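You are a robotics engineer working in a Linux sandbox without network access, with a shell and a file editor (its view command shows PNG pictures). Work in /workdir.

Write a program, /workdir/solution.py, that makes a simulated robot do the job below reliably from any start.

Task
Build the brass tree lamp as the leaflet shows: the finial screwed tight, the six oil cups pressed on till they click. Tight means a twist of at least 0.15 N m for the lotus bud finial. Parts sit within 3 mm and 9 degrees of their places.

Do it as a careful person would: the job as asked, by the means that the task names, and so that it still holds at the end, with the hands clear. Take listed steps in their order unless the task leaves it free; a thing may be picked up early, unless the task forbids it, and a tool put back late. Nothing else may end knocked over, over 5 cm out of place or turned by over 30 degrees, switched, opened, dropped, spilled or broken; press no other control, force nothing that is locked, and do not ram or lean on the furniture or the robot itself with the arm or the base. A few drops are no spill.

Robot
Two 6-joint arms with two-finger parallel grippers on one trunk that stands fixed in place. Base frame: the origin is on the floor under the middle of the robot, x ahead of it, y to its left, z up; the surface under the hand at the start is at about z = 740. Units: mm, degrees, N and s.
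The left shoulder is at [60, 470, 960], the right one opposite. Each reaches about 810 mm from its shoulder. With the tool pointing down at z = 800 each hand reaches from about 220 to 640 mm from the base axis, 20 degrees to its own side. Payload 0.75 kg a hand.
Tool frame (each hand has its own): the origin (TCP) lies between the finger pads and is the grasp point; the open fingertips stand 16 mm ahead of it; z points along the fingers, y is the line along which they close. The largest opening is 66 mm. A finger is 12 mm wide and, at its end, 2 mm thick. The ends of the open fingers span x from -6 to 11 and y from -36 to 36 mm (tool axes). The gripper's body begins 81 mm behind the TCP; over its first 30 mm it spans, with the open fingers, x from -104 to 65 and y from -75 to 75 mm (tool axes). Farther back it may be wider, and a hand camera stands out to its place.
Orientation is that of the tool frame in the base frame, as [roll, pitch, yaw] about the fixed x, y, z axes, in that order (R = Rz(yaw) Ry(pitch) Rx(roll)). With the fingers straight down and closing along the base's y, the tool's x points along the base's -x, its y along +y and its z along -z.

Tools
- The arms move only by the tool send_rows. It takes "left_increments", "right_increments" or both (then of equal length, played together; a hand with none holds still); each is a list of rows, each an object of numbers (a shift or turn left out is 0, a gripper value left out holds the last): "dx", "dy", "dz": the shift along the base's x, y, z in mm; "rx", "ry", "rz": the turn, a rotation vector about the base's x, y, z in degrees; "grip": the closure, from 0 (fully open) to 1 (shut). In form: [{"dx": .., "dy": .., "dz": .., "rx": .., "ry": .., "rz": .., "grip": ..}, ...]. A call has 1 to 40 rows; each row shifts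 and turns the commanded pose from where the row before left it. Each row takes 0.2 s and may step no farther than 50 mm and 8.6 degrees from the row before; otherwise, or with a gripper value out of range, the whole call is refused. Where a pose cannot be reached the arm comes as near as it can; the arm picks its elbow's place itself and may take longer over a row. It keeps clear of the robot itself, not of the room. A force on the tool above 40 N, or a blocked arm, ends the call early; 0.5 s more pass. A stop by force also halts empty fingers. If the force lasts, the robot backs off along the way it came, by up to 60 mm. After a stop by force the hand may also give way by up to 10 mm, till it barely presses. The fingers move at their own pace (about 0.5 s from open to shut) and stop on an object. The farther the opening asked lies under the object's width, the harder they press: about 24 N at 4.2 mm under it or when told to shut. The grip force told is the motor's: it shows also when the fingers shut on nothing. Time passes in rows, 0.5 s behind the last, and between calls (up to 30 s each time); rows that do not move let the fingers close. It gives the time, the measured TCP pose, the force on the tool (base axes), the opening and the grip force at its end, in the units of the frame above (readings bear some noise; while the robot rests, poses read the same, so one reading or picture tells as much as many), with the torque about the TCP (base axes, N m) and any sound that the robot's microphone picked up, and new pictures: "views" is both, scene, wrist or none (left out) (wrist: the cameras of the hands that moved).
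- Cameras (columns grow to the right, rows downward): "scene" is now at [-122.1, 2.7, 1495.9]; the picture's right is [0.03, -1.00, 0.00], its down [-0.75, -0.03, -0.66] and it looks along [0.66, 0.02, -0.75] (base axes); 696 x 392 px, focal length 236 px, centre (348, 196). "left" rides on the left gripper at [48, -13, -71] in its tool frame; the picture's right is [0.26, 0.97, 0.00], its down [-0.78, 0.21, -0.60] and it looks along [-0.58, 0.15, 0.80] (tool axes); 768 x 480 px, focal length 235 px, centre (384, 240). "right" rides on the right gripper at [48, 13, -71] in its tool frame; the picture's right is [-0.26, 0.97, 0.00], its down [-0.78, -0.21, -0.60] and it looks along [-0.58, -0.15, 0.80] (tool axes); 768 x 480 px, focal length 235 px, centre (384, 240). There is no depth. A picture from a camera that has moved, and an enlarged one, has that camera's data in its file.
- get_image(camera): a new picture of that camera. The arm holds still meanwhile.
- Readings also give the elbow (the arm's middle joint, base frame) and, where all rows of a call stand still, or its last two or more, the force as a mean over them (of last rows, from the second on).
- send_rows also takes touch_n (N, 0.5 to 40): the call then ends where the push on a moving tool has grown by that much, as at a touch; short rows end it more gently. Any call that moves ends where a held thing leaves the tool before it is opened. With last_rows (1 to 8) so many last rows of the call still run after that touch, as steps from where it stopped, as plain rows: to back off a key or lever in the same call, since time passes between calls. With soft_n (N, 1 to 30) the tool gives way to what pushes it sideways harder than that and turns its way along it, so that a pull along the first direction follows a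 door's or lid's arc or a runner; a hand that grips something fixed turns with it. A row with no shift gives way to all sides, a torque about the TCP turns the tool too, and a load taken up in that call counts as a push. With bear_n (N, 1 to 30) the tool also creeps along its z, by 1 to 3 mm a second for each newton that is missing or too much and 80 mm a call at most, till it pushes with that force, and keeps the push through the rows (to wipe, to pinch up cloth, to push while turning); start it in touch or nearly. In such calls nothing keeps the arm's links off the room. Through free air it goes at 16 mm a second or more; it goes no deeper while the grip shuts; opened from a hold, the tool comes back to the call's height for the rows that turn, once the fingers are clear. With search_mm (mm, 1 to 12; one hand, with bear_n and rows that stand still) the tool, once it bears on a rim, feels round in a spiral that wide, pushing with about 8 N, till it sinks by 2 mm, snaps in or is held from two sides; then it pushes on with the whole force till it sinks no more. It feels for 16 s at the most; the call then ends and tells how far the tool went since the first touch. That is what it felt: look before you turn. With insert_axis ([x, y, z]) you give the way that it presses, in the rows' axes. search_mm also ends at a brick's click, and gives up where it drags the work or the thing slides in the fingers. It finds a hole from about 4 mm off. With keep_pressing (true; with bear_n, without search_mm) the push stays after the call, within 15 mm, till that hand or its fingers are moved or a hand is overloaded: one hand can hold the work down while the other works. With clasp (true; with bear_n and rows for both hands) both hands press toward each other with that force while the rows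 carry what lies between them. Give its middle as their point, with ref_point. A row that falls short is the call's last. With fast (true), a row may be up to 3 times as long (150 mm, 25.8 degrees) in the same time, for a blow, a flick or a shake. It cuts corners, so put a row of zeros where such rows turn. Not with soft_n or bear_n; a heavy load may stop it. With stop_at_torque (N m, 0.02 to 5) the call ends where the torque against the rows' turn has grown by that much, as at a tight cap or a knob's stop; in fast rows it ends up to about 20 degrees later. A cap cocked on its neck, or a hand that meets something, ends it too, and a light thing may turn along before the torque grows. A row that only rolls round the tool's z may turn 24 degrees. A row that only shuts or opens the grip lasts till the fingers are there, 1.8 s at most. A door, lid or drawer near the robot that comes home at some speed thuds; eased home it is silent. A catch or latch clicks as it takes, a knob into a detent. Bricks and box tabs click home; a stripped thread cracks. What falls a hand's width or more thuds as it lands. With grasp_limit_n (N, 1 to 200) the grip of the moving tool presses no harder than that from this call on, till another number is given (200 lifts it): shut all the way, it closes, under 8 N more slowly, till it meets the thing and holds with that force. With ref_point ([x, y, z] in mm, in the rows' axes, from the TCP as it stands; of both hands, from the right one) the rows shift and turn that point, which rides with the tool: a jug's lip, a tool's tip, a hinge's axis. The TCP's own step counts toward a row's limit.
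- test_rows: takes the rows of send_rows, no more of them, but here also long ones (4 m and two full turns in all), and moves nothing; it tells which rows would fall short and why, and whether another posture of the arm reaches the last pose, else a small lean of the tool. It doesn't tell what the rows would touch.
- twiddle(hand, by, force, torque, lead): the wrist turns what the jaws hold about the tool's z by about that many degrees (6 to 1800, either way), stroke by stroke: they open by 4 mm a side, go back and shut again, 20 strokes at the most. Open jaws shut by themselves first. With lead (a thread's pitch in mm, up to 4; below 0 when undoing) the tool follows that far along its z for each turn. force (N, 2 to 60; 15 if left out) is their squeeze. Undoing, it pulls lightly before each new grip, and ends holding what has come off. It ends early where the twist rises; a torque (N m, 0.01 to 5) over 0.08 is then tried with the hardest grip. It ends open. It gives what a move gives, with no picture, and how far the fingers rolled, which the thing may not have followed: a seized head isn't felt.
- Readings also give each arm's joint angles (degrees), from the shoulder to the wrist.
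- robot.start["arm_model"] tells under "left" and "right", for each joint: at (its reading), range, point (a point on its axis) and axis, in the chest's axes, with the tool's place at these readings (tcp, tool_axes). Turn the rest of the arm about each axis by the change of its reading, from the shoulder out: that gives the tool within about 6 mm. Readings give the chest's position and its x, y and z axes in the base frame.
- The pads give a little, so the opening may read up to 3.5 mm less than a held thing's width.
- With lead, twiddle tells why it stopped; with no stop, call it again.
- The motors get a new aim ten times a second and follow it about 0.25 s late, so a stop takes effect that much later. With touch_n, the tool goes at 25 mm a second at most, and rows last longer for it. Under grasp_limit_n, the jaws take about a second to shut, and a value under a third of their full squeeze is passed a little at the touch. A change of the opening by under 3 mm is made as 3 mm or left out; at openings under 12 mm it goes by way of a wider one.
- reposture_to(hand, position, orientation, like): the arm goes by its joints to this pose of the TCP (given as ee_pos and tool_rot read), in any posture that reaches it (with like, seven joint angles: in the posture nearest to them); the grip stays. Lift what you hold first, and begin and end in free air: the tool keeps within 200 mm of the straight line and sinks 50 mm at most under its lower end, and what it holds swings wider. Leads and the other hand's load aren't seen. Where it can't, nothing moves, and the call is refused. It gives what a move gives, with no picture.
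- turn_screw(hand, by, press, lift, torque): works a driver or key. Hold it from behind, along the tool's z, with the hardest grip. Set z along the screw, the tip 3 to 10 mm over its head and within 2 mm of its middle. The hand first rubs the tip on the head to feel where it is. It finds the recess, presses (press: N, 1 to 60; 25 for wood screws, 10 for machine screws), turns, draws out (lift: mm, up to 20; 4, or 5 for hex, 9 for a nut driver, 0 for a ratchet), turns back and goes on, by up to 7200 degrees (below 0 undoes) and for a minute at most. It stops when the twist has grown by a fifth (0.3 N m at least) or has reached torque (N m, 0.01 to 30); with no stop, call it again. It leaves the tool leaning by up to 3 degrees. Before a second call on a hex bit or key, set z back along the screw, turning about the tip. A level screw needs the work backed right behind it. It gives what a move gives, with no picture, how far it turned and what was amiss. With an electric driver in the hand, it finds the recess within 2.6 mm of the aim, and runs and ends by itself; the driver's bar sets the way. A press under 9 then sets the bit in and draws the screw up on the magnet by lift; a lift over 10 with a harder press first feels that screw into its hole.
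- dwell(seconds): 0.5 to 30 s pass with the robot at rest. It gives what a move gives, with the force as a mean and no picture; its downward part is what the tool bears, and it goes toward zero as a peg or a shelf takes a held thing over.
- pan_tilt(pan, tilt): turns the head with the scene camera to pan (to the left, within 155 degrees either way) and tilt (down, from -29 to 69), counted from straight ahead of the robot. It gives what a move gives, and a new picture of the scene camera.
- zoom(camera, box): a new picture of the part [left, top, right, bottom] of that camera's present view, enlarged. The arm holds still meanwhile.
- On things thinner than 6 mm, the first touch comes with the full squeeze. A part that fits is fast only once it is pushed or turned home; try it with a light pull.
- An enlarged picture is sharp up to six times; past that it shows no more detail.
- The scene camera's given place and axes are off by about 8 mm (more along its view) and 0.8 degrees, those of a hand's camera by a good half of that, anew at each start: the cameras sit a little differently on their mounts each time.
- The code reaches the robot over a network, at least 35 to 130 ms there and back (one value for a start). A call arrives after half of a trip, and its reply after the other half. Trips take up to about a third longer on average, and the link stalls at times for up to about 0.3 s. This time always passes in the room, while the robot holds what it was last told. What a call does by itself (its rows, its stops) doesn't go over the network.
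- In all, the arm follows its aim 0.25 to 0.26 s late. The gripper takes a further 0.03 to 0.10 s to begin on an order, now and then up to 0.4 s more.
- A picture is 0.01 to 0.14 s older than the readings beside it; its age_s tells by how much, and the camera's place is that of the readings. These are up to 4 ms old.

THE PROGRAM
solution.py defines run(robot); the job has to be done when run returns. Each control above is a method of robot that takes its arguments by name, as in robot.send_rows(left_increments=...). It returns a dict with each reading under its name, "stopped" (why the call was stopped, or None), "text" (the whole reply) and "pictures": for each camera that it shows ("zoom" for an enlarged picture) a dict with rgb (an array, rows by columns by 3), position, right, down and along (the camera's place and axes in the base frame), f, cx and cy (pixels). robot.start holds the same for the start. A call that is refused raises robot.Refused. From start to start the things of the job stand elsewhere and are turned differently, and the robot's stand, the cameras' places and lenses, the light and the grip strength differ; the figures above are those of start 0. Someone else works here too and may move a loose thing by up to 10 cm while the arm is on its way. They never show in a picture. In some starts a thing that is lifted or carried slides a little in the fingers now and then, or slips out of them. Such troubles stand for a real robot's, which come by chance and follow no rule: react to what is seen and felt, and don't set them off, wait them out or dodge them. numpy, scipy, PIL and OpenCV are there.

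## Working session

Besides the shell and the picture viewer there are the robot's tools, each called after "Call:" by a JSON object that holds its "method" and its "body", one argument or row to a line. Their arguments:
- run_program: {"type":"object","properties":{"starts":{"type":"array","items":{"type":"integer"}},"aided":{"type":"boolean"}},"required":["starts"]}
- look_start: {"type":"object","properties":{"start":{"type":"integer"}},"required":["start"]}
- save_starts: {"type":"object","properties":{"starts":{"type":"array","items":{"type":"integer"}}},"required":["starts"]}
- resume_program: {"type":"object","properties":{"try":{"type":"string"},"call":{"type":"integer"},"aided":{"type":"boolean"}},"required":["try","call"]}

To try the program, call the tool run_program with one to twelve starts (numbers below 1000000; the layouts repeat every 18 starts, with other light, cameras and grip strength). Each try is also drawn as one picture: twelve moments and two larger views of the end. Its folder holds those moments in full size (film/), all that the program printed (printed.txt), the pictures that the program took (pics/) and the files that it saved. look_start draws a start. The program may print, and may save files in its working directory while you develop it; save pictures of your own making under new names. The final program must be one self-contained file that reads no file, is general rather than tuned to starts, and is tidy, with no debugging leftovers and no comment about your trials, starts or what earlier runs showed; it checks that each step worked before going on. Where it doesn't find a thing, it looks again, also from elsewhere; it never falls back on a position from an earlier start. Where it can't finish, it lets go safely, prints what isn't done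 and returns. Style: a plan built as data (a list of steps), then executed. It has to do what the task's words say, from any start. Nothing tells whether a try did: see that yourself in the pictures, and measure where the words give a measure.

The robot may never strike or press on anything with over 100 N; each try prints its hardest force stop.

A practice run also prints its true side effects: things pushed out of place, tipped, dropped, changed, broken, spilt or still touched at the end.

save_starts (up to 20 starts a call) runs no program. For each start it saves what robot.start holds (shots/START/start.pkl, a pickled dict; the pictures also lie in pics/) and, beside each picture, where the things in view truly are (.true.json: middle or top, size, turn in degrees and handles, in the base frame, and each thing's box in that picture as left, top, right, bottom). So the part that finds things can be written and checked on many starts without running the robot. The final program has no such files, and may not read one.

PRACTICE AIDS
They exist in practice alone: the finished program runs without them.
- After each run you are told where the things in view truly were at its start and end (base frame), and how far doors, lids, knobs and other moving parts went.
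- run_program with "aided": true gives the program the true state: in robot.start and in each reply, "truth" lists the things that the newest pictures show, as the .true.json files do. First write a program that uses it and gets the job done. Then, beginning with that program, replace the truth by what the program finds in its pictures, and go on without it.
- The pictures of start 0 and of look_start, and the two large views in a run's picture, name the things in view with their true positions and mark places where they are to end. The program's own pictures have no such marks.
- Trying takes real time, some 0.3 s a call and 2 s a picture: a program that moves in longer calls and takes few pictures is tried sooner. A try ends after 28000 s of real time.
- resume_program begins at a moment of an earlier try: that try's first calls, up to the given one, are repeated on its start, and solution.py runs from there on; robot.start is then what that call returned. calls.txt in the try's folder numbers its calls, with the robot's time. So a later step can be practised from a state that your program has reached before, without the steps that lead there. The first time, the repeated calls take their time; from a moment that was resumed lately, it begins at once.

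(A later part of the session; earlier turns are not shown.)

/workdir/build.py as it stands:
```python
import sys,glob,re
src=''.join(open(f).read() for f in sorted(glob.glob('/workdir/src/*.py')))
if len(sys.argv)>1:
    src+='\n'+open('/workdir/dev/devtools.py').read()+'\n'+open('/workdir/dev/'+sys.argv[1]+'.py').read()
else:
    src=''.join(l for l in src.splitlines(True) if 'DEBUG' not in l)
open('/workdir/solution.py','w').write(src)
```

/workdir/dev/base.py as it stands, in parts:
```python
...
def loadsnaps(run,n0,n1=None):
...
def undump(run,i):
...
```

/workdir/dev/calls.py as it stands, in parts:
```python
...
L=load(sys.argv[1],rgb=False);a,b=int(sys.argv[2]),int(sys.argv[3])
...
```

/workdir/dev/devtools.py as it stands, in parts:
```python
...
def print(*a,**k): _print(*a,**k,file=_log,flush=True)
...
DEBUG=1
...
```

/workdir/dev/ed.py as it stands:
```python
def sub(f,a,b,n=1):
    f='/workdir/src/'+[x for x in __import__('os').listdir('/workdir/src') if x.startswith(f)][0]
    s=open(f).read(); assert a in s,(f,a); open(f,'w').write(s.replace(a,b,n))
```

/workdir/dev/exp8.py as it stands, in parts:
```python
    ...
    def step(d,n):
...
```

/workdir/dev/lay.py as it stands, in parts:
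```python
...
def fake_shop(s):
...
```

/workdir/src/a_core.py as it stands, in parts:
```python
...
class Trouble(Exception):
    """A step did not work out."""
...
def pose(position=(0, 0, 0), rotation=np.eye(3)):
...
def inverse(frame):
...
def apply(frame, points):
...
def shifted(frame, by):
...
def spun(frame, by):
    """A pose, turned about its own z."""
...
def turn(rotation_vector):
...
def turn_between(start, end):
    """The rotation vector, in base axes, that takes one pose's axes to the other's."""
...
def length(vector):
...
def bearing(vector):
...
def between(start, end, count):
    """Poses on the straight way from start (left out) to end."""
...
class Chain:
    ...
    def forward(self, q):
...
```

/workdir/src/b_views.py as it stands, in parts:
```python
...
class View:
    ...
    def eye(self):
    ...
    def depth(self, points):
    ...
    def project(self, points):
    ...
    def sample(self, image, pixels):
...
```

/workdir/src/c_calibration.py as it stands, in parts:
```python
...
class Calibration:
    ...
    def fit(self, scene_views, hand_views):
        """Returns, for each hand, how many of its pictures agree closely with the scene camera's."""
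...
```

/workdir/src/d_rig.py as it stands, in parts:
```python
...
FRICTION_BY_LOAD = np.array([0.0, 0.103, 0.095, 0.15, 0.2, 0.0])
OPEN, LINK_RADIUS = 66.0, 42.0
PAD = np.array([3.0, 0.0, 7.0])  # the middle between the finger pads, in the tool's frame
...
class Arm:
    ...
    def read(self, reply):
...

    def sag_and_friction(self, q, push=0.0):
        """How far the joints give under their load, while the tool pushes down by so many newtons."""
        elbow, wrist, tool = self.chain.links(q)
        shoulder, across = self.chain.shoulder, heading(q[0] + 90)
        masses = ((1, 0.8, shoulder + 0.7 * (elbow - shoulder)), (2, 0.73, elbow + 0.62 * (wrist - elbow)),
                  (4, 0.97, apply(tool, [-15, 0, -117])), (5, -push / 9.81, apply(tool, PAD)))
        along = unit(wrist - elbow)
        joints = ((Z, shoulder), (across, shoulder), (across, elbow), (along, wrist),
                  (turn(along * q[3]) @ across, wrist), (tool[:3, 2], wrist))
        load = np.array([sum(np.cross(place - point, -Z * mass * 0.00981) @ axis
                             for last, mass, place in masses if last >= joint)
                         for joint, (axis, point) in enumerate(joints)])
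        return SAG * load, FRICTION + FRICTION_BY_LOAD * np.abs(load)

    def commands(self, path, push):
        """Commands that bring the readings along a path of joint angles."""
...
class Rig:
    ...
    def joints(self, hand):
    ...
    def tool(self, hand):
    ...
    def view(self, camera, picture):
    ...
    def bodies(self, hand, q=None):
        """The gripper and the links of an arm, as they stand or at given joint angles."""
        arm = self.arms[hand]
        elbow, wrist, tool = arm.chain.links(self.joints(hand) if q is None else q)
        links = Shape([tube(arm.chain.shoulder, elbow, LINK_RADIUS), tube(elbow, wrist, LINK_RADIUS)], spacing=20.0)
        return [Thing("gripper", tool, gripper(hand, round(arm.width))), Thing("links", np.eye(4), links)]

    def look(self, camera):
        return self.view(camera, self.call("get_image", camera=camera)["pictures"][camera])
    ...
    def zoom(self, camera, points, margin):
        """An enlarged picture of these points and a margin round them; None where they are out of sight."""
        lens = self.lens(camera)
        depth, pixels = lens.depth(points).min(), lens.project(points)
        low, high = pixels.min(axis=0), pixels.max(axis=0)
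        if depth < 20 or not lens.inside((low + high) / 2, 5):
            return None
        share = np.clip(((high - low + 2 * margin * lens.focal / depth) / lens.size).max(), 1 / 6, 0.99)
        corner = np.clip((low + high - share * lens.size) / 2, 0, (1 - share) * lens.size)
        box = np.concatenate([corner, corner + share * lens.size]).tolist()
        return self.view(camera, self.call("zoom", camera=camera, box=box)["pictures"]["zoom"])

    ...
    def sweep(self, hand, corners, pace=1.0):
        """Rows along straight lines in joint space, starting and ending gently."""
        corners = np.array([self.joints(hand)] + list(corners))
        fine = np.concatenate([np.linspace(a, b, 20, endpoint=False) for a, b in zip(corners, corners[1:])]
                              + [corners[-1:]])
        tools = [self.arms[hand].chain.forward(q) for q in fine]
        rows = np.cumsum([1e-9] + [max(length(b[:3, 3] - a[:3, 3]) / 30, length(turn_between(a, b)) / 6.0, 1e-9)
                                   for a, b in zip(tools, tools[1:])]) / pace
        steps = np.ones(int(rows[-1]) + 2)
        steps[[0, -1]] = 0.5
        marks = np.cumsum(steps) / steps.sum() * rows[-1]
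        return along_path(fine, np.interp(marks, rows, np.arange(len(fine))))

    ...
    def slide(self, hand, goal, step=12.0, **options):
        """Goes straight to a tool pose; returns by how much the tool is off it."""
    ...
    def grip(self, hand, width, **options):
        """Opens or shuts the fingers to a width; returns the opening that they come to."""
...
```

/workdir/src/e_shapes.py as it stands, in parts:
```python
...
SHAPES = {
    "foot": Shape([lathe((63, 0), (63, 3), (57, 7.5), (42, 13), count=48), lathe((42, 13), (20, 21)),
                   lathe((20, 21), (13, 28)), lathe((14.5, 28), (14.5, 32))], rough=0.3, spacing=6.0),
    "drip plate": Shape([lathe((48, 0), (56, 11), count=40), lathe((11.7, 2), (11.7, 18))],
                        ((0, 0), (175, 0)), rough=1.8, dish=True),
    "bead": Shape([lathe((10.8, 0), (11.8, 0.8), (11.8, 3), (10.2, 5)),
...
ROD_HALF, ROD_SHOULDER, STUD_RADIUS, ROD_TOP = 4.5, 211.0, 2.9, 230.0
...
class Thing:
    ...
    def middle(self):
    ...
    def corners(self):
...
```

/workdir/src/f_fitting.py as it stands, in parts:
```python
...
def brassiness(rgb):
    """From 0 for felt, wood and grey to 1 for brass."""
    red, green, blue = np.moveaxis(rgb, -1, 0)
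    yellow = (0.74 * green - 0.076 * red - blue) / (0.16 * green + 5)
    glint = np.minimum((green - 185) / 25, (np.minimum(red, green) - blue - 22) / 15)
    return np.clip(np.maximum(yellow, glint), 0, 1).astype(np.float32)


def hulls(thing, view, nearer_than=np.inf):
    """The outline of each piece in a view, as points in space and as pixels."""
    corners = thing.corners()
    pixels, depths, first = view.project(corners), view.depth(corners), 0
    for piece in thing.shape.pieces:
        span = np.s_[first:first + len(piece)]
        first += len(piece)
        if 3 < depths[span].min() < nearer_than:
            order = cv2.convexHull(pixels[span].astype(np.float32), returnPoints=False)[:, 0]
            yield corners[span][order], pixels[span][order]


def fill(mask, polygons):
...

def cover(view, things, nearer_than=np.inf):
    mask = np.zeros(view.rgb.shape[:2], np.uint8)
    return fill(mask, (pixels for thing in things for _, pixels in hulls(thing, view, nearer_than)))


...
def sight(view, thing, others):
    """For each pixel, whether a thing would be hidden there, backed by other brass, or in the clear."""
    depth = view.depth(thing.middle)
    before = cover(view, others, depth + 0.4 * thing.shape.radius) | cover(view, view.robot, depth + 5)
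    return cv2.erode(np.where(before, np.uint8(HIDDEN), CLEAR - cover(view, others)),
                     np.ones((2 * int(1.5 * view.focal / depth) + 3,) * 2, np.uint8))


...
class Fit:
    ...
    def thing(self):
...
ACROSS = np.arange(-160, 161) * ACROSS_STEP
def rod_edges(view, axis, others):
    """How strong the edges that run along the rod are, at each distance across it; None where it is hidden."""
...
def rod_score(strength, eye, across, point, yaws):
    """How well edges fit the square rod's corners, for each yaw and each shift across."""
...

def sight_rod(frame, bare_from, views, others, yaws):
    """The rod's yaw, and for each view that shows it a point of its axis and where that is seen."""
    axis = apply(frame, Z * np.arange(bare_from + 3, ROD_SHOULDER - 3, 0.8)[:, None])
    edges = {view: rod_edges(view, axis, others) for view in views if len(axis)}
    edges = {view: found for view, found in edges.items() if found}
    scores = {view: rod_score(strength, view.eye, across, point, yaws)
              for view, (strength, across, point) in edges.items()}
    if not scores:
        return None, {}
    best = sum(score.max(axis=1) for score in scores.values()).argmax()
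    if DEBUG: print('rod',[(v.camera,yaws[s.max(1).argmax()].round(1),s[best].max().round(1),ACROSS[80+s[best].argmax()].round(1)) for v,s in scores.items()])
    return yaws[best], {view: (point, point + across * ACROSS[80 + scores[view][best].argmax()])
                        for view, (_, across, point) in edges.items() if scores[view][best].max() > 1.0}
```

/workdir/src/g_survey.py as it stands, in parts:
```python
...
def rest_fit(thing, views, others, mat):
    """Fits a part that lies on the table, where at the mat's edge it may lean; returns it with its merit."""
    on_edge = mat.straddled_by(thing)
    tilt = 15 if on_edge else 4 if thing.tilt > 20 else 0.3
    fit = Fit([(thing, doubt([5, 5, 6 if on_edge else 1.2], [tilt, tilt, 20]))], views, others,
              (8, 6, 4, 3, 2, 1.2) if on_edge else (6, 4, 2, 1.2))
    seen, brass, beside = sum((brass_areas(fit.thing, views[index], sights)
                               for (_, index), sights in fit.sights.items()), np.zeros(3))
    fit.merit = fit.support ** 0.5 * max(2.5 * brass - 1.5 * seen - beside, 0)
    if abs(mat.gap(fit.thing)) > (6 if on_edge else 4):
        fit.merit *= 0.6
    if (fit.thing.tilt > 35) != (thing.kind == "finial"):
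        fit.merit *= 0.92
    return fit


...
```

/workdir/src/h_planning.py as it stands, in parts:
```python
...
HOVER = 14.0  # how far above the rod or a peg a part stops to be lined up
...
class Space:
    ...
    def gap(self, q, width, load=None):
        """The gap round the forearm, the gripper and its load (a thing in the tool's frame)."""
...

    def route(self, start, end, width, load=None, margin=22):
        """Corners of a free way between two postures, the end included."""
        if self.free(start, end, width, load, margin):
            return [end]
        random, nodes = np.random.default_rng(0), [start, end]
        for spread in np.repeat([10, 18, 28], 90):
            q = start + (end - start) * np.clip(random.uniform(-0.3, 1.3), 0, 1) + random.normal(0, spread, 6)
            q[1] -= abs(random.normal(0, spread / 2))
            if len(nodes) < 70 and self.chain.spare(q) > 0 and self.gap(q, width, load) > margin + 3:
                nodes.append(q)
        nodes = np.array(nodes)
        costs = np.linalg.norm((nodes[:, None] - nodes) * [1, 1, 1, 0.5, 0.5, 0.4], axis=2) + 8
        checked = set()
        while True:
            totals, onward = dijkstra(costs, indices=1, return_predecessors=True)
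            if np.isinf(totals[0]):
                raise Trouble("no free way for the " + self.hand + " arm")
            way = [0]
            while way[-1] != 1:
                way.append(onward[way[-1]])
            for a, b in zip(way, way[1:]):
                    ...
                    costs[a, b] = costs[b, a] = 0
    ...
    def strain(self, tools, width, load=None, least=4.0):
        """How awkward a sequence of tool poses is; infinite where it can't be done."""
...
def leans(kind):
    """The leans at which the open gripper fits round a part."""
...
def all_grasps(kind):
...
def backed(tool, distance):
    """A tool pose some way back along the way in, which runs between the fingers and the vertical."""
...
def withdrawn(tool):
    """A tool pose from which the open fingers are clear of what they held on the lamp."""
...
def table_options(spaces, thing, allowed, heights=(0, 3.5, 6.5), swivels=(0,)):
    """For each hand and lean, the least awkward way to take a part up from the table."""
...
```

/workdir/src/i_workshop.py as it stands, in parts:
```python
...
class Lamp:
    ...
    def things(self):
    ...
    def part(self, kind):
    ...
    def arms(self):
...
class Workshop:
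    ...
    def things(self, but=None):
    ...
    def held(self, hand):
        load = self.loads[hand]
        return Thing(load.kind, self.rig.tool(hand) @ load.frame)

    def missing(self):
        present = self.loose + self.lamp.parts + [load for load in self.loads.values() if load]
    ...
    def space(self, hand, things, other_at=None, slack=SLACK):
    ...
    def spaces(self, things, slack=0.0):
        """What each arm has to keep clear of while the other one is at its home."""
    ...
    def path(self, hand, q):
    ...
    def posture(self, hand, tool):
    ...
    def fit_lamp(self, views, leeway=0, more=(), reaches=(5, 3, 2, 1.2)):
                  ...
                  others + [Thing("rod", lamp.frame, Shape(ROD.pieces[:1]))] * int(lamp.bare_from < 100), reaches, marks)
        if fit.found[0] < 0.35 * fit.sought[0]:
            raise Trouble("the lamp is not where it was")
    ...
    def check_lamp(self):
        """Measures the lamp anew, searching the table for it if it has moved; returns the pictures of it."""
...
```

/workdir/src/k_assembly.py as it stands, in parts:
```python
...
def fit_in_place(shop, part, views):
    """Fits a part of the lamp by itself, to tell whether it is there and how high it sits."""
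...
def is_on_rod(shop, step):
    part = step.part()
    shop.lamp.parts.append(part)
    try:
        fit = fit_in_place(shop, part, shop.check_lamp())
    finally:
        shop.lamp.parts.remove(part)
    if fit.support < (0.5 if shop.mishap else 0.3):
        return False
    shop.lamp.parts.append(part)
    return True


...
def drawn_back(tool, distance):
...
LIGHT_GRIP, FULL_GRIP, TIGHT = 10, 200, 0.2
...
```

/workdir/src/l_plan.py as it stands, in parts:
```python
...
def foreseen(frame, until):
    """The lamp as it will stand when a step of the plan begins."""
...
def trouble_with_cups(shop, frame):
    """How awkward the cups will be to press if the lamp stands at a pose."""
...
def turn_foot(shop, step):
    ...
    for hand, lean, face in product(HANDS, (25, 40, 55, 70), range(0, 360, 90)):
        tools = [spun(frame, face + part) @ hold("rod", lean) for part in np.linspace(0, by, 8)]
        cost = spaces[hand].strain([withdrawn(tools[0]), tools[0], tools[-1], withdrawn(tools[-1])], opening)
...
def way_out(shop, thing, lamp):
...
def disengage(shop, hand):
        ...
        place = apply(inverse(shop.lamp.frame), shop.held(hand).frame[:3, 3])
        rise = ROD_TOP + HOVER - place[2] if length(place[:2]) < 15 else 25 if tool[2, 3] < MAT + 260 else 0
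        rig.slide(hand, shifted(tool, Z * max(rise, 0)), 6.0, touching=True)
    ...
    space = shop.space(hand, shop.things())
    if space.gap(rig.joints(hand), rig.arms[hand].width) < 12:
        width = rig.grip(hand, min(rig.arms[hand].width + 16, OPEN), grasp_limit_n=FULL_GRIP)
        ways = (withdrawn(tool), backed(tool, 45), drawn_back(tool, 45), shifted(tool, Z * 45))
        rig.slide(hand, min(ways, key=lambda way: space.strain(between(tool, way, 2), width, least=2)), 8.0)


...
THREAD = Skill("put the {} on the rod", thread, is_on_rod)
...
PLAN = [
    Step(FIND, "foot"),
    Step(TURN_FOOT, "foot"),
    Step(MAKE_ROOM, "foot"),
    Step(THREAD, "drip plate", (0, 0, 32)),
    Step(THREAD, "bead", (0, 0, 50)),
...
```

```bash
cd /workdir && export OMP_NUM_THREADS=1 && cat > /tmp/e.py <<'EOF'
import sys;sys.path.insert(0,'dev')
from ed import sub
sub('f','''    glint = np.minimum((green - 185) / 25, (np.minimum(red, green) - blue - 22) / 15)
    return np.clip(np.maximum(yellow, glint), 0, 1).astype(np.float32)


def hulls(thing, view, nearer_than=np.inf):''','''    glint = np.minimum((green - 185) / 25, (np.minimum(red, green) - blue - 22) / 15)
    glare = (green - 222) / 14
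    return np.clip(np.maximum.reduce([yellow, glint, glare]), 0, 1).astype(np.float32)


def hulls(thing, view, nearer_than=np.inf, higher_than=0):''')
sub('f','''        if 3 < depths[span].min() < nearer_than:''','''        if 3 < depths[span].min() < nearer_than and corners[span, 2].max() > higher_than:''')
sub('f','''def cover(view, things, nearer_than=np.inf):
    mask = np.zeros(view.rgb.shape[:2], np.uint8)
    return fill(mask, (pixels for thing in things for _, pixels in hulls(thing, view, nearer_than)))''','''def cover(view, things, *limits):
    mask = np.zeros(view.rgb.shape[:2], np.uint8)
    return fill(mask, (pixels for thing in things for _, pixels in hulls(thing, view, *limits)))''')
sub('f','''    depth = view.depth(thing.middle)
    before = cover(view, others, depth + 0.4 * thing.shape.radius) | cover(view, view.robot, depth + 5)''','''    depth, underside = view.depth(thing.middle), min(thing.corners()[:, 2].min() + 3, view.eye[2])
    before = cover(view, others, depth + 0.4 * thing.shape.radius, underside) | cover(view, view.robot, depth + 5)''')
sub('g','''        fit.merit *= 0.92
''','''        fit.merit *= 0.92 if fit.thing.tilt < 150 else 0.8
''')
sub('i','''        if fit.found[0] < 0.35 * fit.sought[0]:''','''        if not marks if fit.sought[0] < 80 else fit.found[0] < 0.3 * fit.sought[0]:''')
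sub('d','''        tools = [self.arms[hand].chain.forward(q) for q in fine]
        rows = np.cumsum([1e-9] + [max(length(b[:3, 3] - a[:3, 3]) / 30, length(turn_between(a, b)) / 6.0, 1e-9)
                                   for a, b in zip(tools, tools[1:])]) / pace
''','''        arm = self.arms[hand]
        tools = [arm.chain.forward(q) for q in fine]
        lifts = -np.diff(fine[:, 1]) / np.interp([arm.torques(q)[1] for q in fine[1:]], *LIFT_SPEED)
        rows = np.cumsum([1e-9] + [max(length(b[:3, 3] - a[:3, 3]) / 30, length(turn_between(a, b)) / 6.0, lift, 1e-9)
                                   for a, b, lift in zip(tools, tools[1:], lifts)]) / pace
''')
sub('d','''    def sag_and_friction(self, q, push=0.0):
        """How far the joints give under their load, while the tool pushes down by so many newtons."""
''','''    def torques(self, q, push=0.0):
        """The load on each joint (N m), while the tool pushes down by so many newtons."""
''')
sub('d','''        load = np.array([sum(np.cross(place - point, -Z * mass * 0.00981) @ axis
                             for last, mass, place in masses if last >= joint)
                         for joint, (axis, point) in enumerate(joints)])
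''','''        return np.array([sum(np.cross(place - point, -Z * mass * 0.00981) @ axis
                             for last, mass, place in masses if last >= joint)
                         for joint, (axis, point) in enumerate(joints)])

    def sag_and_friction(self, q, push=0.0):
        """How far the joints give under their load, and how far they trail their commands."""
        load = self.torques(q, push)
''')
sub('d','''OPEN, LINK_RADIUS''','''LIFT_SPEED = ((8.5, 10.0), (7.0, 1.2))  # at these loads (N m) the shoulder lifts by so many degrees a row
OPEN, LINK_RADIUS''')
sub('l','''rise = ROD_TOP + HOVER - place[2] if''','''rise = ROD_TOP + 2 * HOVER - place[2] if''')
EOF
python3 /tmp/e.py; python3 dev/t41.py 034_start{18,19,20,21,22,24} | sed 's/np.float64//g; s/array//g; s/  */ /g'
cat > dev/t42.py <<'EOF'
from base import *
import base
for run in sys.argv[1:]:
  V=[v for v in loadsnaps(run,0,9999) if getattr(v,'check',0)];ns=sorted({v.n for v in V});o=[]
  steps=[(int(l.split()[1]),int(l.split('call ')[1].split()[0])) for l in open(f'/workdir/runs/{run}/log.txt') if l.startswith('STEP')]
  for n in ns:
    i=max(s for s,c in steps if c<n);shop=undump(run,i);views=[v for v in V if v.n==n];part=PLAN[i].part()
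    if PLAN[i].skill is not THREAD: continue
    shop.lamp.frame=views[0].things[0].frame@inverse(part.frame);shop.lamp.parts.append(part);f=fit_in_place(shop,part,views)
    s=f'{n}:{part.kind[:4]} {f.support:.2f}/{f.sought[0]:.0f} z{f.values[2]:.1f}'
    nx=PLAN[i+1].part();shop.lamp.parts.append(nx);f=fit_in_place(shop,nx,views);o.append(s+f' (next {f.support:.2f})')
  print(run,' | '.join(o))
EOF
python3 dev/t42.py 034_start{19,20,21,22,24}
```

```text
034_start18 5s 16 [ 1.2 -0.2 0.2] [1.1 1. 0.6] []
034_start19 7s 16 [7.7 0.7 0.5] [1. 1. 1.] []
034_start20 5s 16 [-0.9 -2.9 -0. ] [0.7 0.8 1. ] []
034_start21 5s 16 [-0.8 -1.8 0. ] [1.6 1.5 0.8] []
034_start22 5s 16 [-3.9 1.1 0.4] [1.5 1.3 0.8] []
034_start24 4s 16 [-1.1 5.4 -0.1] [3.6 1.3 0.9] []
034_start19 97:drip 0.84/503 z-0.2 (next 0.32) | 147:bead 0.49/247 z-0.8 (next 0.17) | 199:bead 0.49/205 z-2.1 (next 0.20) | 283:bead 0.55/160 z-0.4 (next 0.20)
034_start20 88:drip 0.06/504 z-2.8 (next 0.02) | 127:drip 0.06/505 z-2.7 (next 0.01) | 165:drip 0.06/504 z-2.4 (next 0.01) | 217:drip 0.85/504 z-0.7 (next 0.26) | 273:bead 0.51/249 z-0.3 (next 0.15) | 290:bead 0.51/249 z-0.3 (next 0.14) | 338:bead 0.49/251 z-0.4 (next 0.15) | 359:bead 0.51/248 z-0.3 (next 0.15) | 423:bead 0.51/250 z-0.5 (next 0.15) | 472:bead 0.56/246 z-0.7 (next 0.15)
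034_start21 80:drip 0.85/508 z-0.3 (next 0.27) | 97:bead 0.26/248 z1.0 (next 0.13) | 152:bead 0.48/251 z-1.3 (next 0.19) | 169:bead 0.43/249 z-1.0 (next 0.17) | 222:bead 0.48/248 z-0.3 (next 0.17) | 272:bead 0.56/248 z-0.6 (next 0.21) | 321:bead 0.54/248 z-0.8 (next 0.20)
034_start22 96:drip 0.85/505 z-0.7 (next 0.32) | 148:bead 0.53/245 z-1.1 (next 0.16) | 198:bead 0.52/246 z-1.2 (next 0.17) | 250:bead 0.50/244 z-1.3 (next 0.17) | 267:bead 0.48/244 z-1.0 (next 0.16) | 284:bead 0.49/244 z-1.2 (next 0.15) | 302:bead 0.52/246 z-1.3 (next 0.15)
034_start24 80:drip 0.84/506 z0.1 (next 0.35) | 129:bead 0.46/247 z-0.8 (next 0.16) | 185:bead 0.51/249 z-0.7 (next 0.14) | 233:bead 0.50/247 z0.1 (next 0.16) | 283:bead 0.51/251 z-0.6 (next 0.17) | 335:bead 0.51/248 z0.1 (next 0.16) | 393:bead 0.52/249 z-0.7 (next 0.16)
```

```bash
cd /workdir && export OMP_NUM_THREADS=1 && cat > dev/t42.py <<'EOF'
from base import *
import base
def bare(shop,part,views):
    fr=shop.lamp.frame;z=part.frame[2,3];axis=apply(fr,Z*np.linspace(z+2,z+min(part.shape.height,26 if part.kind=='bead' else 16)-1,24)[:,None]);o=[]
    for v in views:
        e=rod_edges(v,axis,[])
        if e:
            s=rod_score(e[0],v.eye,e[1],e[2],np.array([bearing(fr[:3,0])]))[0];px=v.project(axis[:,None]+e[1]*np.linspace(-3.5,3.5,8)[:,None]);c=v.sample(v.rgb,px).astype(float)
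            y=(0.74*c[...,1]-.076*c[...,0]-c[...,2])/(0.16*c[...,1]+5)
            o.append(f'{s[np.abs(ACROSS[80:-80])<2].max():.1f}/{np.median(y):.1f}')
    return ' '.join(o)
for run in sys.argv[1:]:
  V=[v for v in loadsnaps(run,0,9999) if getattr(v,'check',0)];ns=sorted({v.n for v in V});o=[]
  steps=[(int(l.split()[1]),int(l.split('call ')[1].split()[0])) for l in open(f'/workdir/runs/{run}/log.txt') if l.startswith('STEP')]
  for n in ns[:5]:
    i=max(s for s,c in steps if c<n);shop=undump(run,i);views=[v for v in V if v.n==n];part=PLAN[i].part()
    if PLAN[i].skill is not THREAD: continue
    shop.lamp.frame=views[0].things[0].frame@inverse(part.frame)
    o.append(f'{n}:{part.kind[:4]} {bare(shop,part,views)} (next {bare(shop,PLAN[i+1].part(),views)})')
  print(run,'\n  '.join(o))
EOF
python3 dev/t42.py 034_start{19,20,21,22,24}
```

```text
034_start19 97:drip 0.5/1.6 0.7/1.4 1.1/1.1 (next 4.4/1.2 2.7/1.2 5.1/1.2)
  147:bead 0.8/1.1 0.6/1.4 0.6/1.1 (next 3.2/0.8 2.5/0.4 2.8/0.5)
  199:bead 0.9/0.9 0.5/1.4 (next 0.6/0.6 0.5/1.9 0.3/1.3)
  283:bead 0.6/1.3 0.6/1.7 (next 0.6/1.3 0.0/1.1 0.3/1.8)
034_start20 88:drip 5.0/1.1 2.7/0.7 6.3/1.0 (next 11.1/0.5 4.6/-0.1 11.5/0.2)
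  127:drip 5.0/1.1 6.7/1.0 2.7/0.7 (next 10.6/0.5 10.7/0.2 5.0/-0.0)
  165:drip 3.4/0.7 6.5/1.0 5.2/1.1 (next 4.8/-0.1 11.1/0.2 10.8/0.5)
  217:drip 0.6/1.3 1.1/1.4 2.9/1.2 (next 4.6/1.0 3.5/1.2 7.0/1.2)
  273:bead 0.2/1.1 2.7/1.0 0.5/1.3 (next 2.8/0.2 5.8/0.9 5.0/0.7)
034_start21 80:drip 0.8/1.4 1.0/1.2 0.8/1.4 (next 3.2/1.1 6.1/1.2 2.7/1.2)
  97:bead 2.8/1.2 3.7/1.1 5.9/1.2 (next 4.6/0.8 4.9/0.1 3.6/1.0)
  152:bead 1.3/1.0 0.4/1.3 0.2/1.2 (next 2.6/1.0 3.7/0.8 3.9/0.1)
  169:bead 0.9/1.1 0.3/1.2 0.6/1.3 (next 2.5/1.0 3.5/0.2 4.1/0.8)
  222:bead 0.5/1.4 1.0/1.1 0.5/1.1 (next 3.9/0.8 2.2/1.0 3.9/0.2)
034_start22 96:drip 0.7/1.4 1.7/1.3 1.8/1.2 (next 3.0/1.1 3.2/1.1 10.3/1.2)
  148:bead 0.3/1.1 1.3/1.1 1.1/1.3 (next 3.0/0.2 4.6/1.2 5.5/0.8)
  198:bead 0.2/1.1 1.3/1.3 1.4/1.1 (next 2.4/0.3 5.1/0.8 4.3/1.2)
  250:bead 0.2/1.1 1.2/1.2 1.2/1.1 (next 2.5/0.2 5.5/0.8 4.8/1.2)
  267:bead 1.2/1.3 0.1/1.1 1.8/1.1 (next 4.8/0.8 3.1/0.2 4.1/1.2)
034_start24 80:drip 0.5/1.4 0.9/1.1 1.3/1.5 (next 2.6/1.1 3.8/1.1 1.5/1.2)
  129:bead 0.4/1.1 1.1/0.9 0.9/1.4 (next 3.2/0.2 1.4/0.9 4.1/1.0)
  185:bead 0.8/1.4 1.1/1.0 0.4/1.1 (next 4.2/1.1 2.0/0.9 2.9/0.2)
  233:bead 0.4/1.9 0.3/1.0 0.5/1.3 (next 0.2/1.8 0.2/0.7 0.1/1.5)
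  283:bead 0.5/1.3 0.5/1.0 0.6/1.9 (next 0.1/1.4 0.3/0.7 0.2/1.8)
```

```bash
cd /workdir && export OMP_NUM_THREADS=1 && cat > /tmp/e.py <<'EOF'
import sys;sys.path.insert(0,'dev')
from ed import sub
sub('f','''def sight_rod(frame''','''def bareness(frame, low, high, views):
    """How plainly the rod's edges show between two heights: about 1 under a part, and 3 or more where bare."""
    axis = apply(frame, Z * np.linspace(low, high, 24)[:, None])
    edges = {view: rod_edges(view, axis, []) for view in views if high < ROD_SHOULDER}
    scores = [rod_score(found[0], view.eye, *found[1:], np.array([bearing(frame[:3, 0])]))[0, 60:101].max()
              for view, found in edges.items() if found]
    return np.mean(scores) if scores else 1.0


def sight_rod(frame''')
sub('k','''    part = step.part()
    shop.lamp.parts.append(part)
    try:
        fit = fit_in_place(shop, part, shop.check_lamp())
    finally:
        shop.lamp.parts.remove(part)
    if fit.support < (0.5 if shop.mishap else 0.3):
        return False
    shop.lamp.parts.append(part)
    return True
''','''    """Whether the part's outline is seen in its place, and the rod's is not."""
    part, height = step.part(), step.place[2]
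    shop.lamp.parts.append(part)
    try:
        views = shop.check_lamp()
        support = fit_in_place(shop, part, views).support
    finally:
        shop.lamp.parts.remove(part)
    bare = bareness(shop.lamp.frame, height + 2, height + part.shape.height - 2, views)
    if DEBUG: print('   bare',round(bare,2),'score',round(support-bare/10,2))
    if support - bare / 10 < (0.24 if shop.mishap else 0.16):
        return False
    shop.lamp.parts.append(part)
    return True
''')
sub('f','''    axis = apply(frame, Z * np.linspace(low, high, 24)[:, None])
    edges = {view: rod_edges(view, axis, []) for view in views if high < ROD_SHOULDER}''','''    axis = apply(frame, Z * np.linspace(low, min(high, low + 22), 24)[:, None])
    edges = {view: rod_edges(view, axis, []) for view in views if high < ROD_SHOULDER}''')
EOF
python3 /tmp/e.py; python3 - <<'EOF'
import sys;sys.path.insert(0,'dev')
from base import *
print({k:round(s.height,1) for k,s in SHAPES.items()},ROD_SHOULDER,ROD_TOP)
EOF
grep -h "^Trouble\|^While" runs/034_start{19,20,21,22,24}/log.txt | sed 's/ at (.*))//' | sort | uniq -c; for s in 19 22 24; do ./lg 034_start$s 150 | awk '/^STEP 1 /{p=1} /^STEP 2/{p=0} p' | grep -v stock | grep "turn\|lamp\|slide"; done
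```

```text
{'foot': np.float64(32.0), 'drip plate': np.float64(18.0), 'bead': np.float64(26.0), 'top bowl': np.float64(16.0), 'finial': np.float64(46.0), 'cup': np.float64(27.2), 'peg': np.float64(9.0), 'long arm': np.float64(25.0), 'middle arm': np.float64(25.0), 'short arm': np.float64(25.0)} 211.0 230.0
      4 Trouble (put the bead on the rod: no free way for the left arm
      7 Trouble (put the bead on the rod: the bead is not where it was
     11 Trouble (put the bead on the rod: the bead sticks on the rod
      3 Trouble (put the bead on the rod: the lamp is not where it was
      3 Trouble (put the drip plate on the rod: the lamp is not where it was
     27 While clearing up: no free way for the left arm
      1 While clearing up: the bead is not properly in the fingers
STEP 1 turn the foot within reach at (0, 0, 0) call 24 cpu 24
 turn 22
 lamp [525.41 42.78 749.79] 89.0 ['left', 'right', 'scene'] ['left', 'right', 'scene'] [175.] [317.] [ 0. -0.1 0.1 -0. 0. -0. 0.1 0.2 -0. -0.5 -1.3 0.
 slide [ 0.4 -1.9 0.1] [-0.5 -0.8 -0.2] {'rest': 2} 
 slide [ 0.4 -1.8 -0.5] [-0.2 -0.4 0. ] {'rest': 2} 
 slide [ 0.5 -1.4 0. ] [-0. -0. 0.1] {'rest': 2} 
 slide [-0.4 -0.5 -0.8] [ 0.2 0.1 -0.1] {'rest': 2} 
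 slide [ 0.7 -1. 0.1] [-0.1 0.2 0.1] {} 
 lamp [525.4 42.42 749.59] 104.99999999999999 ['left', 'right', 'scene'] ['left', 'right', 'scene'] [228.] [378.] [ 0. -0.4 -0.1 0. -0. -0. 0.1 0.1 0.
STEP 1 turn the foot within reach at (0, 0, 0) call 24 cpu 23
 turn -12
 lamp [472.65 24.91 751.87] 89.5 ['left', 'right', 'scene'] ['left', 'right', 'scene'] [241.] [391.] [-1.1 -0. 0.8 -0. -0. -0. 0.3 0.5 -0.8 -0.8 -1.1 
 slide [-0.7 -1.6 1.3] [-0.4 -0.1 -0.1] {'rest': 2} 
 slide [ 0.3 -0.4 -0.7] [ 0.1 0.2 -0. ] {'rest': 2} 
 slide [ 0.7 -1. -0.9] [ 0.3 -0.2 0.1] {} 
 lamp [473.46 23.21 751.08] 82.0 ['left', 'right', 'scene'] ['left', 'right', 'scene'] [232.] [381.] [-0.3 -1.7 -0. -0. 0. -0. 1.3 1.1 0.2 -1.5 -1.1 0
STEP 1 turn the foot within reach at (0, 0, 0) call 24 cpu 22
 turn 0
 lamp [476.29 -63.18 748.11] 91.0 ['left', 'right', 'scene'] ['left', 'right', 'scene'] [236.] [369.] [-0.1 0. -0.4 0. 0. -0. 0.7 -0.9 -0.1 -0.3 0.4 -
```

```bash
cd /workdir && export OMP_NUM_THREADS=1 && grep -c "no free way" runs/034_start*/log.txt; ./lg 034_start19 150 | grep -v "File\|\^\^\|Traceb\|^rod\|lamp \[\|run_path\|^ [a-z_.]*(\|^ raise\|^ [a-z]* = " | grep -m1 -B22 -A6 "no free way"; cat src/a_core.py | sed -n 75,160p
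```

```text
runs/034_start18/log.txt:0
runs/034_start19/log.txt:39
runs/034_start20/log.txt:0
runs/034_start21/log.txt:0
runs/034_start22/log.txt:0
runs/034_start24/log.txt:0
 slide [0.9 0.5 1.7] [-0.1 -0.1 0.1] {'rest': 2} 
 slide [ 0.5 0.6 -0.9] [ 0.1 -0.1 0.2] {'rest': 2} 
 slide [ 0.7 -0.6 0.6] [-0.1 0.1 0.3] {'rest': 2} 
 slide [-0.7 0.2 -3. ] [0.2 0.4 0.2] {'rest': 2} 
 slide [-1.1 -0.2 -0.6] [ 0. 0.1 -0.3] {'rest': 2} 
 slide [ 0.3 0.5 -0.2] [ 0.2 0.3 -0.1] {'touching': True, 'rest': 2} 
 note 
 slide [-0.8 -0.1 -1.3] [ 0. 0.2 -0.4] {'touching': True, 'rest': 2} 
 note 
 slide [-0.6 0.2 0.1] [ 0.2 0.2 -0.2] {'touching': True, 'rest': 2} 
 note 
 slide [0.3 0.2 0.3] [0.4 0.1 0. ] {'touching': True, 'rest': 2} 
 note 
 slide [-0.7 0.7 -0.2] [ 0.2 -0.1 -0.2] {'touching': True, 'rest': 2} 
 note 
 slide [ 0. 0.4 -1.7] [ 0.1 0.2 -0.1] {'touching': True, 'rest': 2} 
 note 
 slide [ 1.8 -6.6 16.4] [-1.5 -0.7 -0.2] {'touching': True, 'rest': 2} 
 note 
Trouble (put the bead on the rod at (0, 0, 50)): the bead sticks on the rod
 if action(shop, step):
 slide [ 0.4 -0.2 1.4] [ 0. 0. -0.2] {} 
While clearing up: no free way for the left arm
While clearing up: no free way for the left arm
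While clearing up: no free way for the left arm
 placed bead 0.0 [10.] [0. 0. 0. 0. 0. 0.]
1821 ('bead', ([249., 2., 753.]), 0, (0.12), ([83.]))
599 ('bead', ([ 248., -316., 753.]), 89, (0.27), ([79.]))
509 ('bead', ([ 238., -447., 753.]), 0, (0.21), ([83.]))
    return float(np.degrees(np.arctan2(vector[1], vector[0])))


def heading(azimuth):
    return turn(Z * azimuth)[:, 0]


def wrap(degrees, period=360):
    return (degrees + period / 2) % period - period / 2


def between(start, end, count):
    """Poses on the straight way from start (left out) to end."""
    shift, rotation = end[:3, 3] - start[:3, 3], turn_between(start, end)
    return [pose(start[:3, 3] + shift * part, turn(rotation * part) @ start[:3, :3])
            for part in np.arange(1, count + 1) / count]


def tool_axes(azimuth, lean):
    """Fingers that lean from straight down toward the azimuth, with the hand camera beneath."""
    return turn(Z * azimuth) @ turn(-Y * lean) @ np.diag([-1.0, 1.0, -1.0])


# ---------------------------------------------------------------- kinematics

UPPER_ARM, FOREARM, HAND = np.array([60.0, 0.0, 300.0]), 300.0, 199.75
WRIST_TO_TOOL = np.array([[0, 0, 1.0], [0, 1, 0], [-1, 0, 0]])


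class Chain:
    """Kinematics of one arm; every joint counts about the +z, +y or +x of its link."""

    def __init__(self, hand, start):
        model = start["arm_model"][hand]
        self.shoulder = np.round(np.add(start["chest position"], model["point"][1]))
        self.signs = np.array([-1, 1, 1, -1, 1, -1.0]) if hand == "left" else np.ones(6)
        self.low, self.high = np.sort(np.delete(model["range"], 2, 0) * self.signs[:, None]).T

    def links(self, q):
        """Elbow point, wrist point and tool pose."""
        base = turn(Z * q[0])
        elbow = self.shoulder + base @ turn(Y * q[1]) @ UPPER_ARM
        forearm = base @ turn(Y * (q[1] + q[2] - 90))
        wrist = elbow + forearm[:, 0] * FOREARM
        flange = forearm @ turn(X * q[3]) @ turn(Y * q[4]) @ turn(X * q[5])
        return elbow, wrist, pose(wrist + flange[:, 0] * HAND, flange @ WRIST_TO_TOOL)

    def forward(self, q):
        return self.links(q)[2]

    def solutions(self, tool):
        """The two elbow-up postures for a tool pose, or none when it is out of reach."""
        flange = tool[:3, :3] @ WRIST_TO_TOOL.T
        wrist = tool[:3, 3] - flange[:, 0] * HAND - self.shoulder
        out, span, upper = np.hypot(*wrist[:2]), length(wrist), length(UPPER_ARM)
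        cosine = (upper ** 2 + span ** 2 - FOREARM ** 2) / (2 * upper * span)
        if abs(cosine) > 1:
            return []
        rise = np.arctan2(wrist[2], out) + np.arccos(cosine)
        droop = -np.degrees(np.arctan2(wrist[2] - upper * np.sin(rise), out - upper * np.cos(rise)))
        shoulder = 90 - np.degrees(rise + np.arctan2(UPPER_ARM[0], UPPER_ARM[2]))
        arm = [bearing(wrist), shoulder, droop + 90 - shoulder]
        rest = (turn(Z * arm[0]) @ turn(Y * droop)).T @ flange
        roll, twist = bearing([-rest[2, 0], rest[1, 0]]), bearing([rest[0, 2], rest[0, 1]])
        bend = angle(rest[:, 0], X)
        return [np.array(arm + [roll, bend, twist]),
                np.array(arm + [wrap(roll + 180), -bend, wrap(twist + 180)])]

    def nearest(self, tool, q):
        return min(self.solutions(tool), key=lambda other: np.abs(other - q).sum(), default=None)

    def refined(self, q, tool):
        """Joint readings, with their rounding evened out by the reading of the tool's pose."""
        def miss(joints):
            here = self.forward(joints)
            return np.concatenate([(tool - here)[:3, 3] / 0.1, turn_between(here, tool) / 0.05])

        slopes = np.column_stack([miss(q) - miss(q + 0.01 * one) for one in np.eye(6)]) / 0.01
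        return q + np.linalg.solve(slopes.T @ slopes + np.eye(6) / 0.05 ** 2, slopes.T @ miss(q))

    def spare(self, q):
        """By how much joint angles keep off the limits, the stretched elbow and the wrist's dead point."""
        return min((q - self.low).min() - 8, (self.high - q).min() - 8, q[4] - 17, 108 - q[4], q[2] - 16)

    def posture(self, tool, slack):
        return next((q for q in self.solutions(tool)[:1] if self.spare(q) > -slack), None)
```

```bash
cd /workdir && export OMP_NUM_THREADS=1 && python3 dev/calls.py 034_start19 236 256 | sed 's/array//g; s/  */ /g; s/[][()]//g' | tail -8; python3 - <<'EOF'
import sys;sys.path.insert(0,'dev')
from base import *
shop=undump('034_start19',4);L=[e for e in load('034_start19',rgb=False) if 'r' in e and 'left_ee_pos' in e['r']]
rig=shop.rig;[a.read(L[-1]['r']) for a in rig.arms.values()]
q=rig.joints('left');sp=shop.space('left',shop.things());print(q,rig.joints('right'),shop.homes,sp.gap(q,rig.arms['left'].width),sp.gap(shop.homes['left'],66),rig.tool('left')[:3,3]-shop.lamp.frame[:3,3],rig.arms['left'].width)
try: print(sp.route(q,shop.homes['left'],43))
except Trouble as e: print(e)
print([round(sp.gap(q+(shop.homes['left']-q)*t,43),1) for t in np.linspace(0,1,21)])
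EOF
```

```text
[-29.75  47.68  67.87 -68.42  50.79  99.13] [ 30.85  -4.58 105.09  23.02  49.99 -42.93] {'left': array([ -9.67,  -0.13, 101.  , -34.06,  65.74,  73.55]), 'right': array([ 30.66,  -3.47, 104.91,  23.41,  50.36, -42.77])} 11.961868525260718 35.0 [  3.67  -6.14 132.31] 37.7
no free way for the left arm
[np.float64(14.3), np.float64(11.9), np.float64(10.8), np.float64(11.6), np.float64(21.7), np.float64(32.2), np.float64(35.0), np.float64(35.0), np.float64(35.0), np.float64(35.0), np.float64(35.0), np.float64(35.0), np.float64(35.0), np.float64(35.0), np.float64(35.0), np.float64(35.0), np.float64(35.0), np.float64(35.0), np.float64(35.0), np.float64(35.0), np.float64(35.0)]
```

```bash
cd /workdir && export OMP_NUM_THREADS=1 && cat > /tmp/e.py <<'EOF'
import sys;sys.path.insert(0,'dev')
from ed import sub
sub('h','''    def route(self, start, end, width, load=None, margin=22):
        """Corners of a free way between two postures, the end included."""
''','''    def route(self, start, end, width, load, margin):
        """Corners of a free way between two postures, the end included; None if there is none."""
''')
sub('h','''                raise Trouble("no free way for the " + self.hand + " arm")
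''','''                return None
''')
sub('i','''        load = self.loads[hand]
        corners = self.space(hand, self.things()).route(self.rig.joints(hand), q, self.rig.arms[hand].width, load)
        return self.rig.sweep(hand, corners, 0.8 if load else 1.1)
''','''        rig, load, space = self.rig, self.loads[hand], self.space(hand, self.things())
        for margin, pace in ((22, 1.1), (12, 0.7), (5, 0.4)):
            if corners := space.route(rig.joints(hand), q, rig.arms[hand].width, load, margin):
                return rig.sweep(hand, corners, min(pace, 0.8) if load else pace)
        raise Trouble(f"there is no free way for the {hand} arm")
''')
sub('l','''    if space.gap(rig.joints(hand), rig.arms[hand].width) < 12:
        width = rig.grip(hand, min(rig.arms[hand].width + 16, OPEN), grasp_limit_n=FULL_GRIP)
        ways = (withdrawn(tool), backed(tool, 45), drawn_back(tool, 45), shifted(tool, Z * 45))
        rig.slide(hand, min(ways, key=lambda way: space.strain(between(tool, way, 2), width, least=2)), 8.0)
''','''    if space.gap(rig.joints(hand), rig.arms[hand].width) < 16:
        width = rig.grip(hand, min(rig.arms[hand].width + 16, OPEN), grasp_limit_n=FULL_GRIP)
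        ways = (withdrawn(tool), backed(tool, 45), drawn_back(tool, 45), shifted(tool, Z * 45))
        free = [way for way in ways if space.strain(between(tool, way, 3), width, least=2) < np.inf]
        rig.slide(hand, max(free, key=lambda way: space.gap(shop.posture(hand, way), width), default=ways[1]), 8.0)
''')
sub('l','''for part in np.linspace(0, by, 8)]''','''for part in np.linspace(0, by + 4 * np.sign(by), 8)]''')
sub('k','''    bare = bareness(shop.lamp.frame, height + 2, height + part.shape.height - 2, views)''','''    bare = bareness(shop.lamp.frame, height + 2, height + (24 if step.kind == "bead" else 15), views)''')
sub('f','''np.linspace(low, min(high, low + 22), 24)''','''np.linspace(low, high, 24)''')
EOF
python3 /tmp/e.py; python3 build.py exp7; cat > /tmp/t.py <<'EOF'
import sys;sys.path.insert(0,'/workdir/dev')
from lay import *
shop=fake_shop(17);f0=shop.lamp.frame;f0=pose(f0[:3,3],turn(Z*(45+(bearing(f0[:3,0])-45)%90)));print(f0[:3,3],[(by,round(trouble_with_cups(shop,spun(f0,by)),1)) for by in (0,12,-12,22,-22)]);shop.lamp.frame=spun(f0,-22)
th=[t for t in shop.loose if t.kind=='short arm'][0];others=shop.things(but=th);print(th.middle,bearing(th.frame[:3,0]),leans('short arm'))
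print([(t.kind,t.middle.round()) for t in others if length(t.middle-th.middle)<200])
sp=shop.spaces(others)
for sw in (0,15,25,45,60): print(sw,{k:round(o.cost,1) for k,o in table_options(sp,th,all_grasps(th.kind),swivels={sw,-sw}).items()})
print(way_out(shop,th,foreseen(shop.lamp.frame,PLAN[9])))
EOF
(python3 /tmp/t.py > /tmp/l17.txt 2>&1 &)
```

```text
(no output)
```

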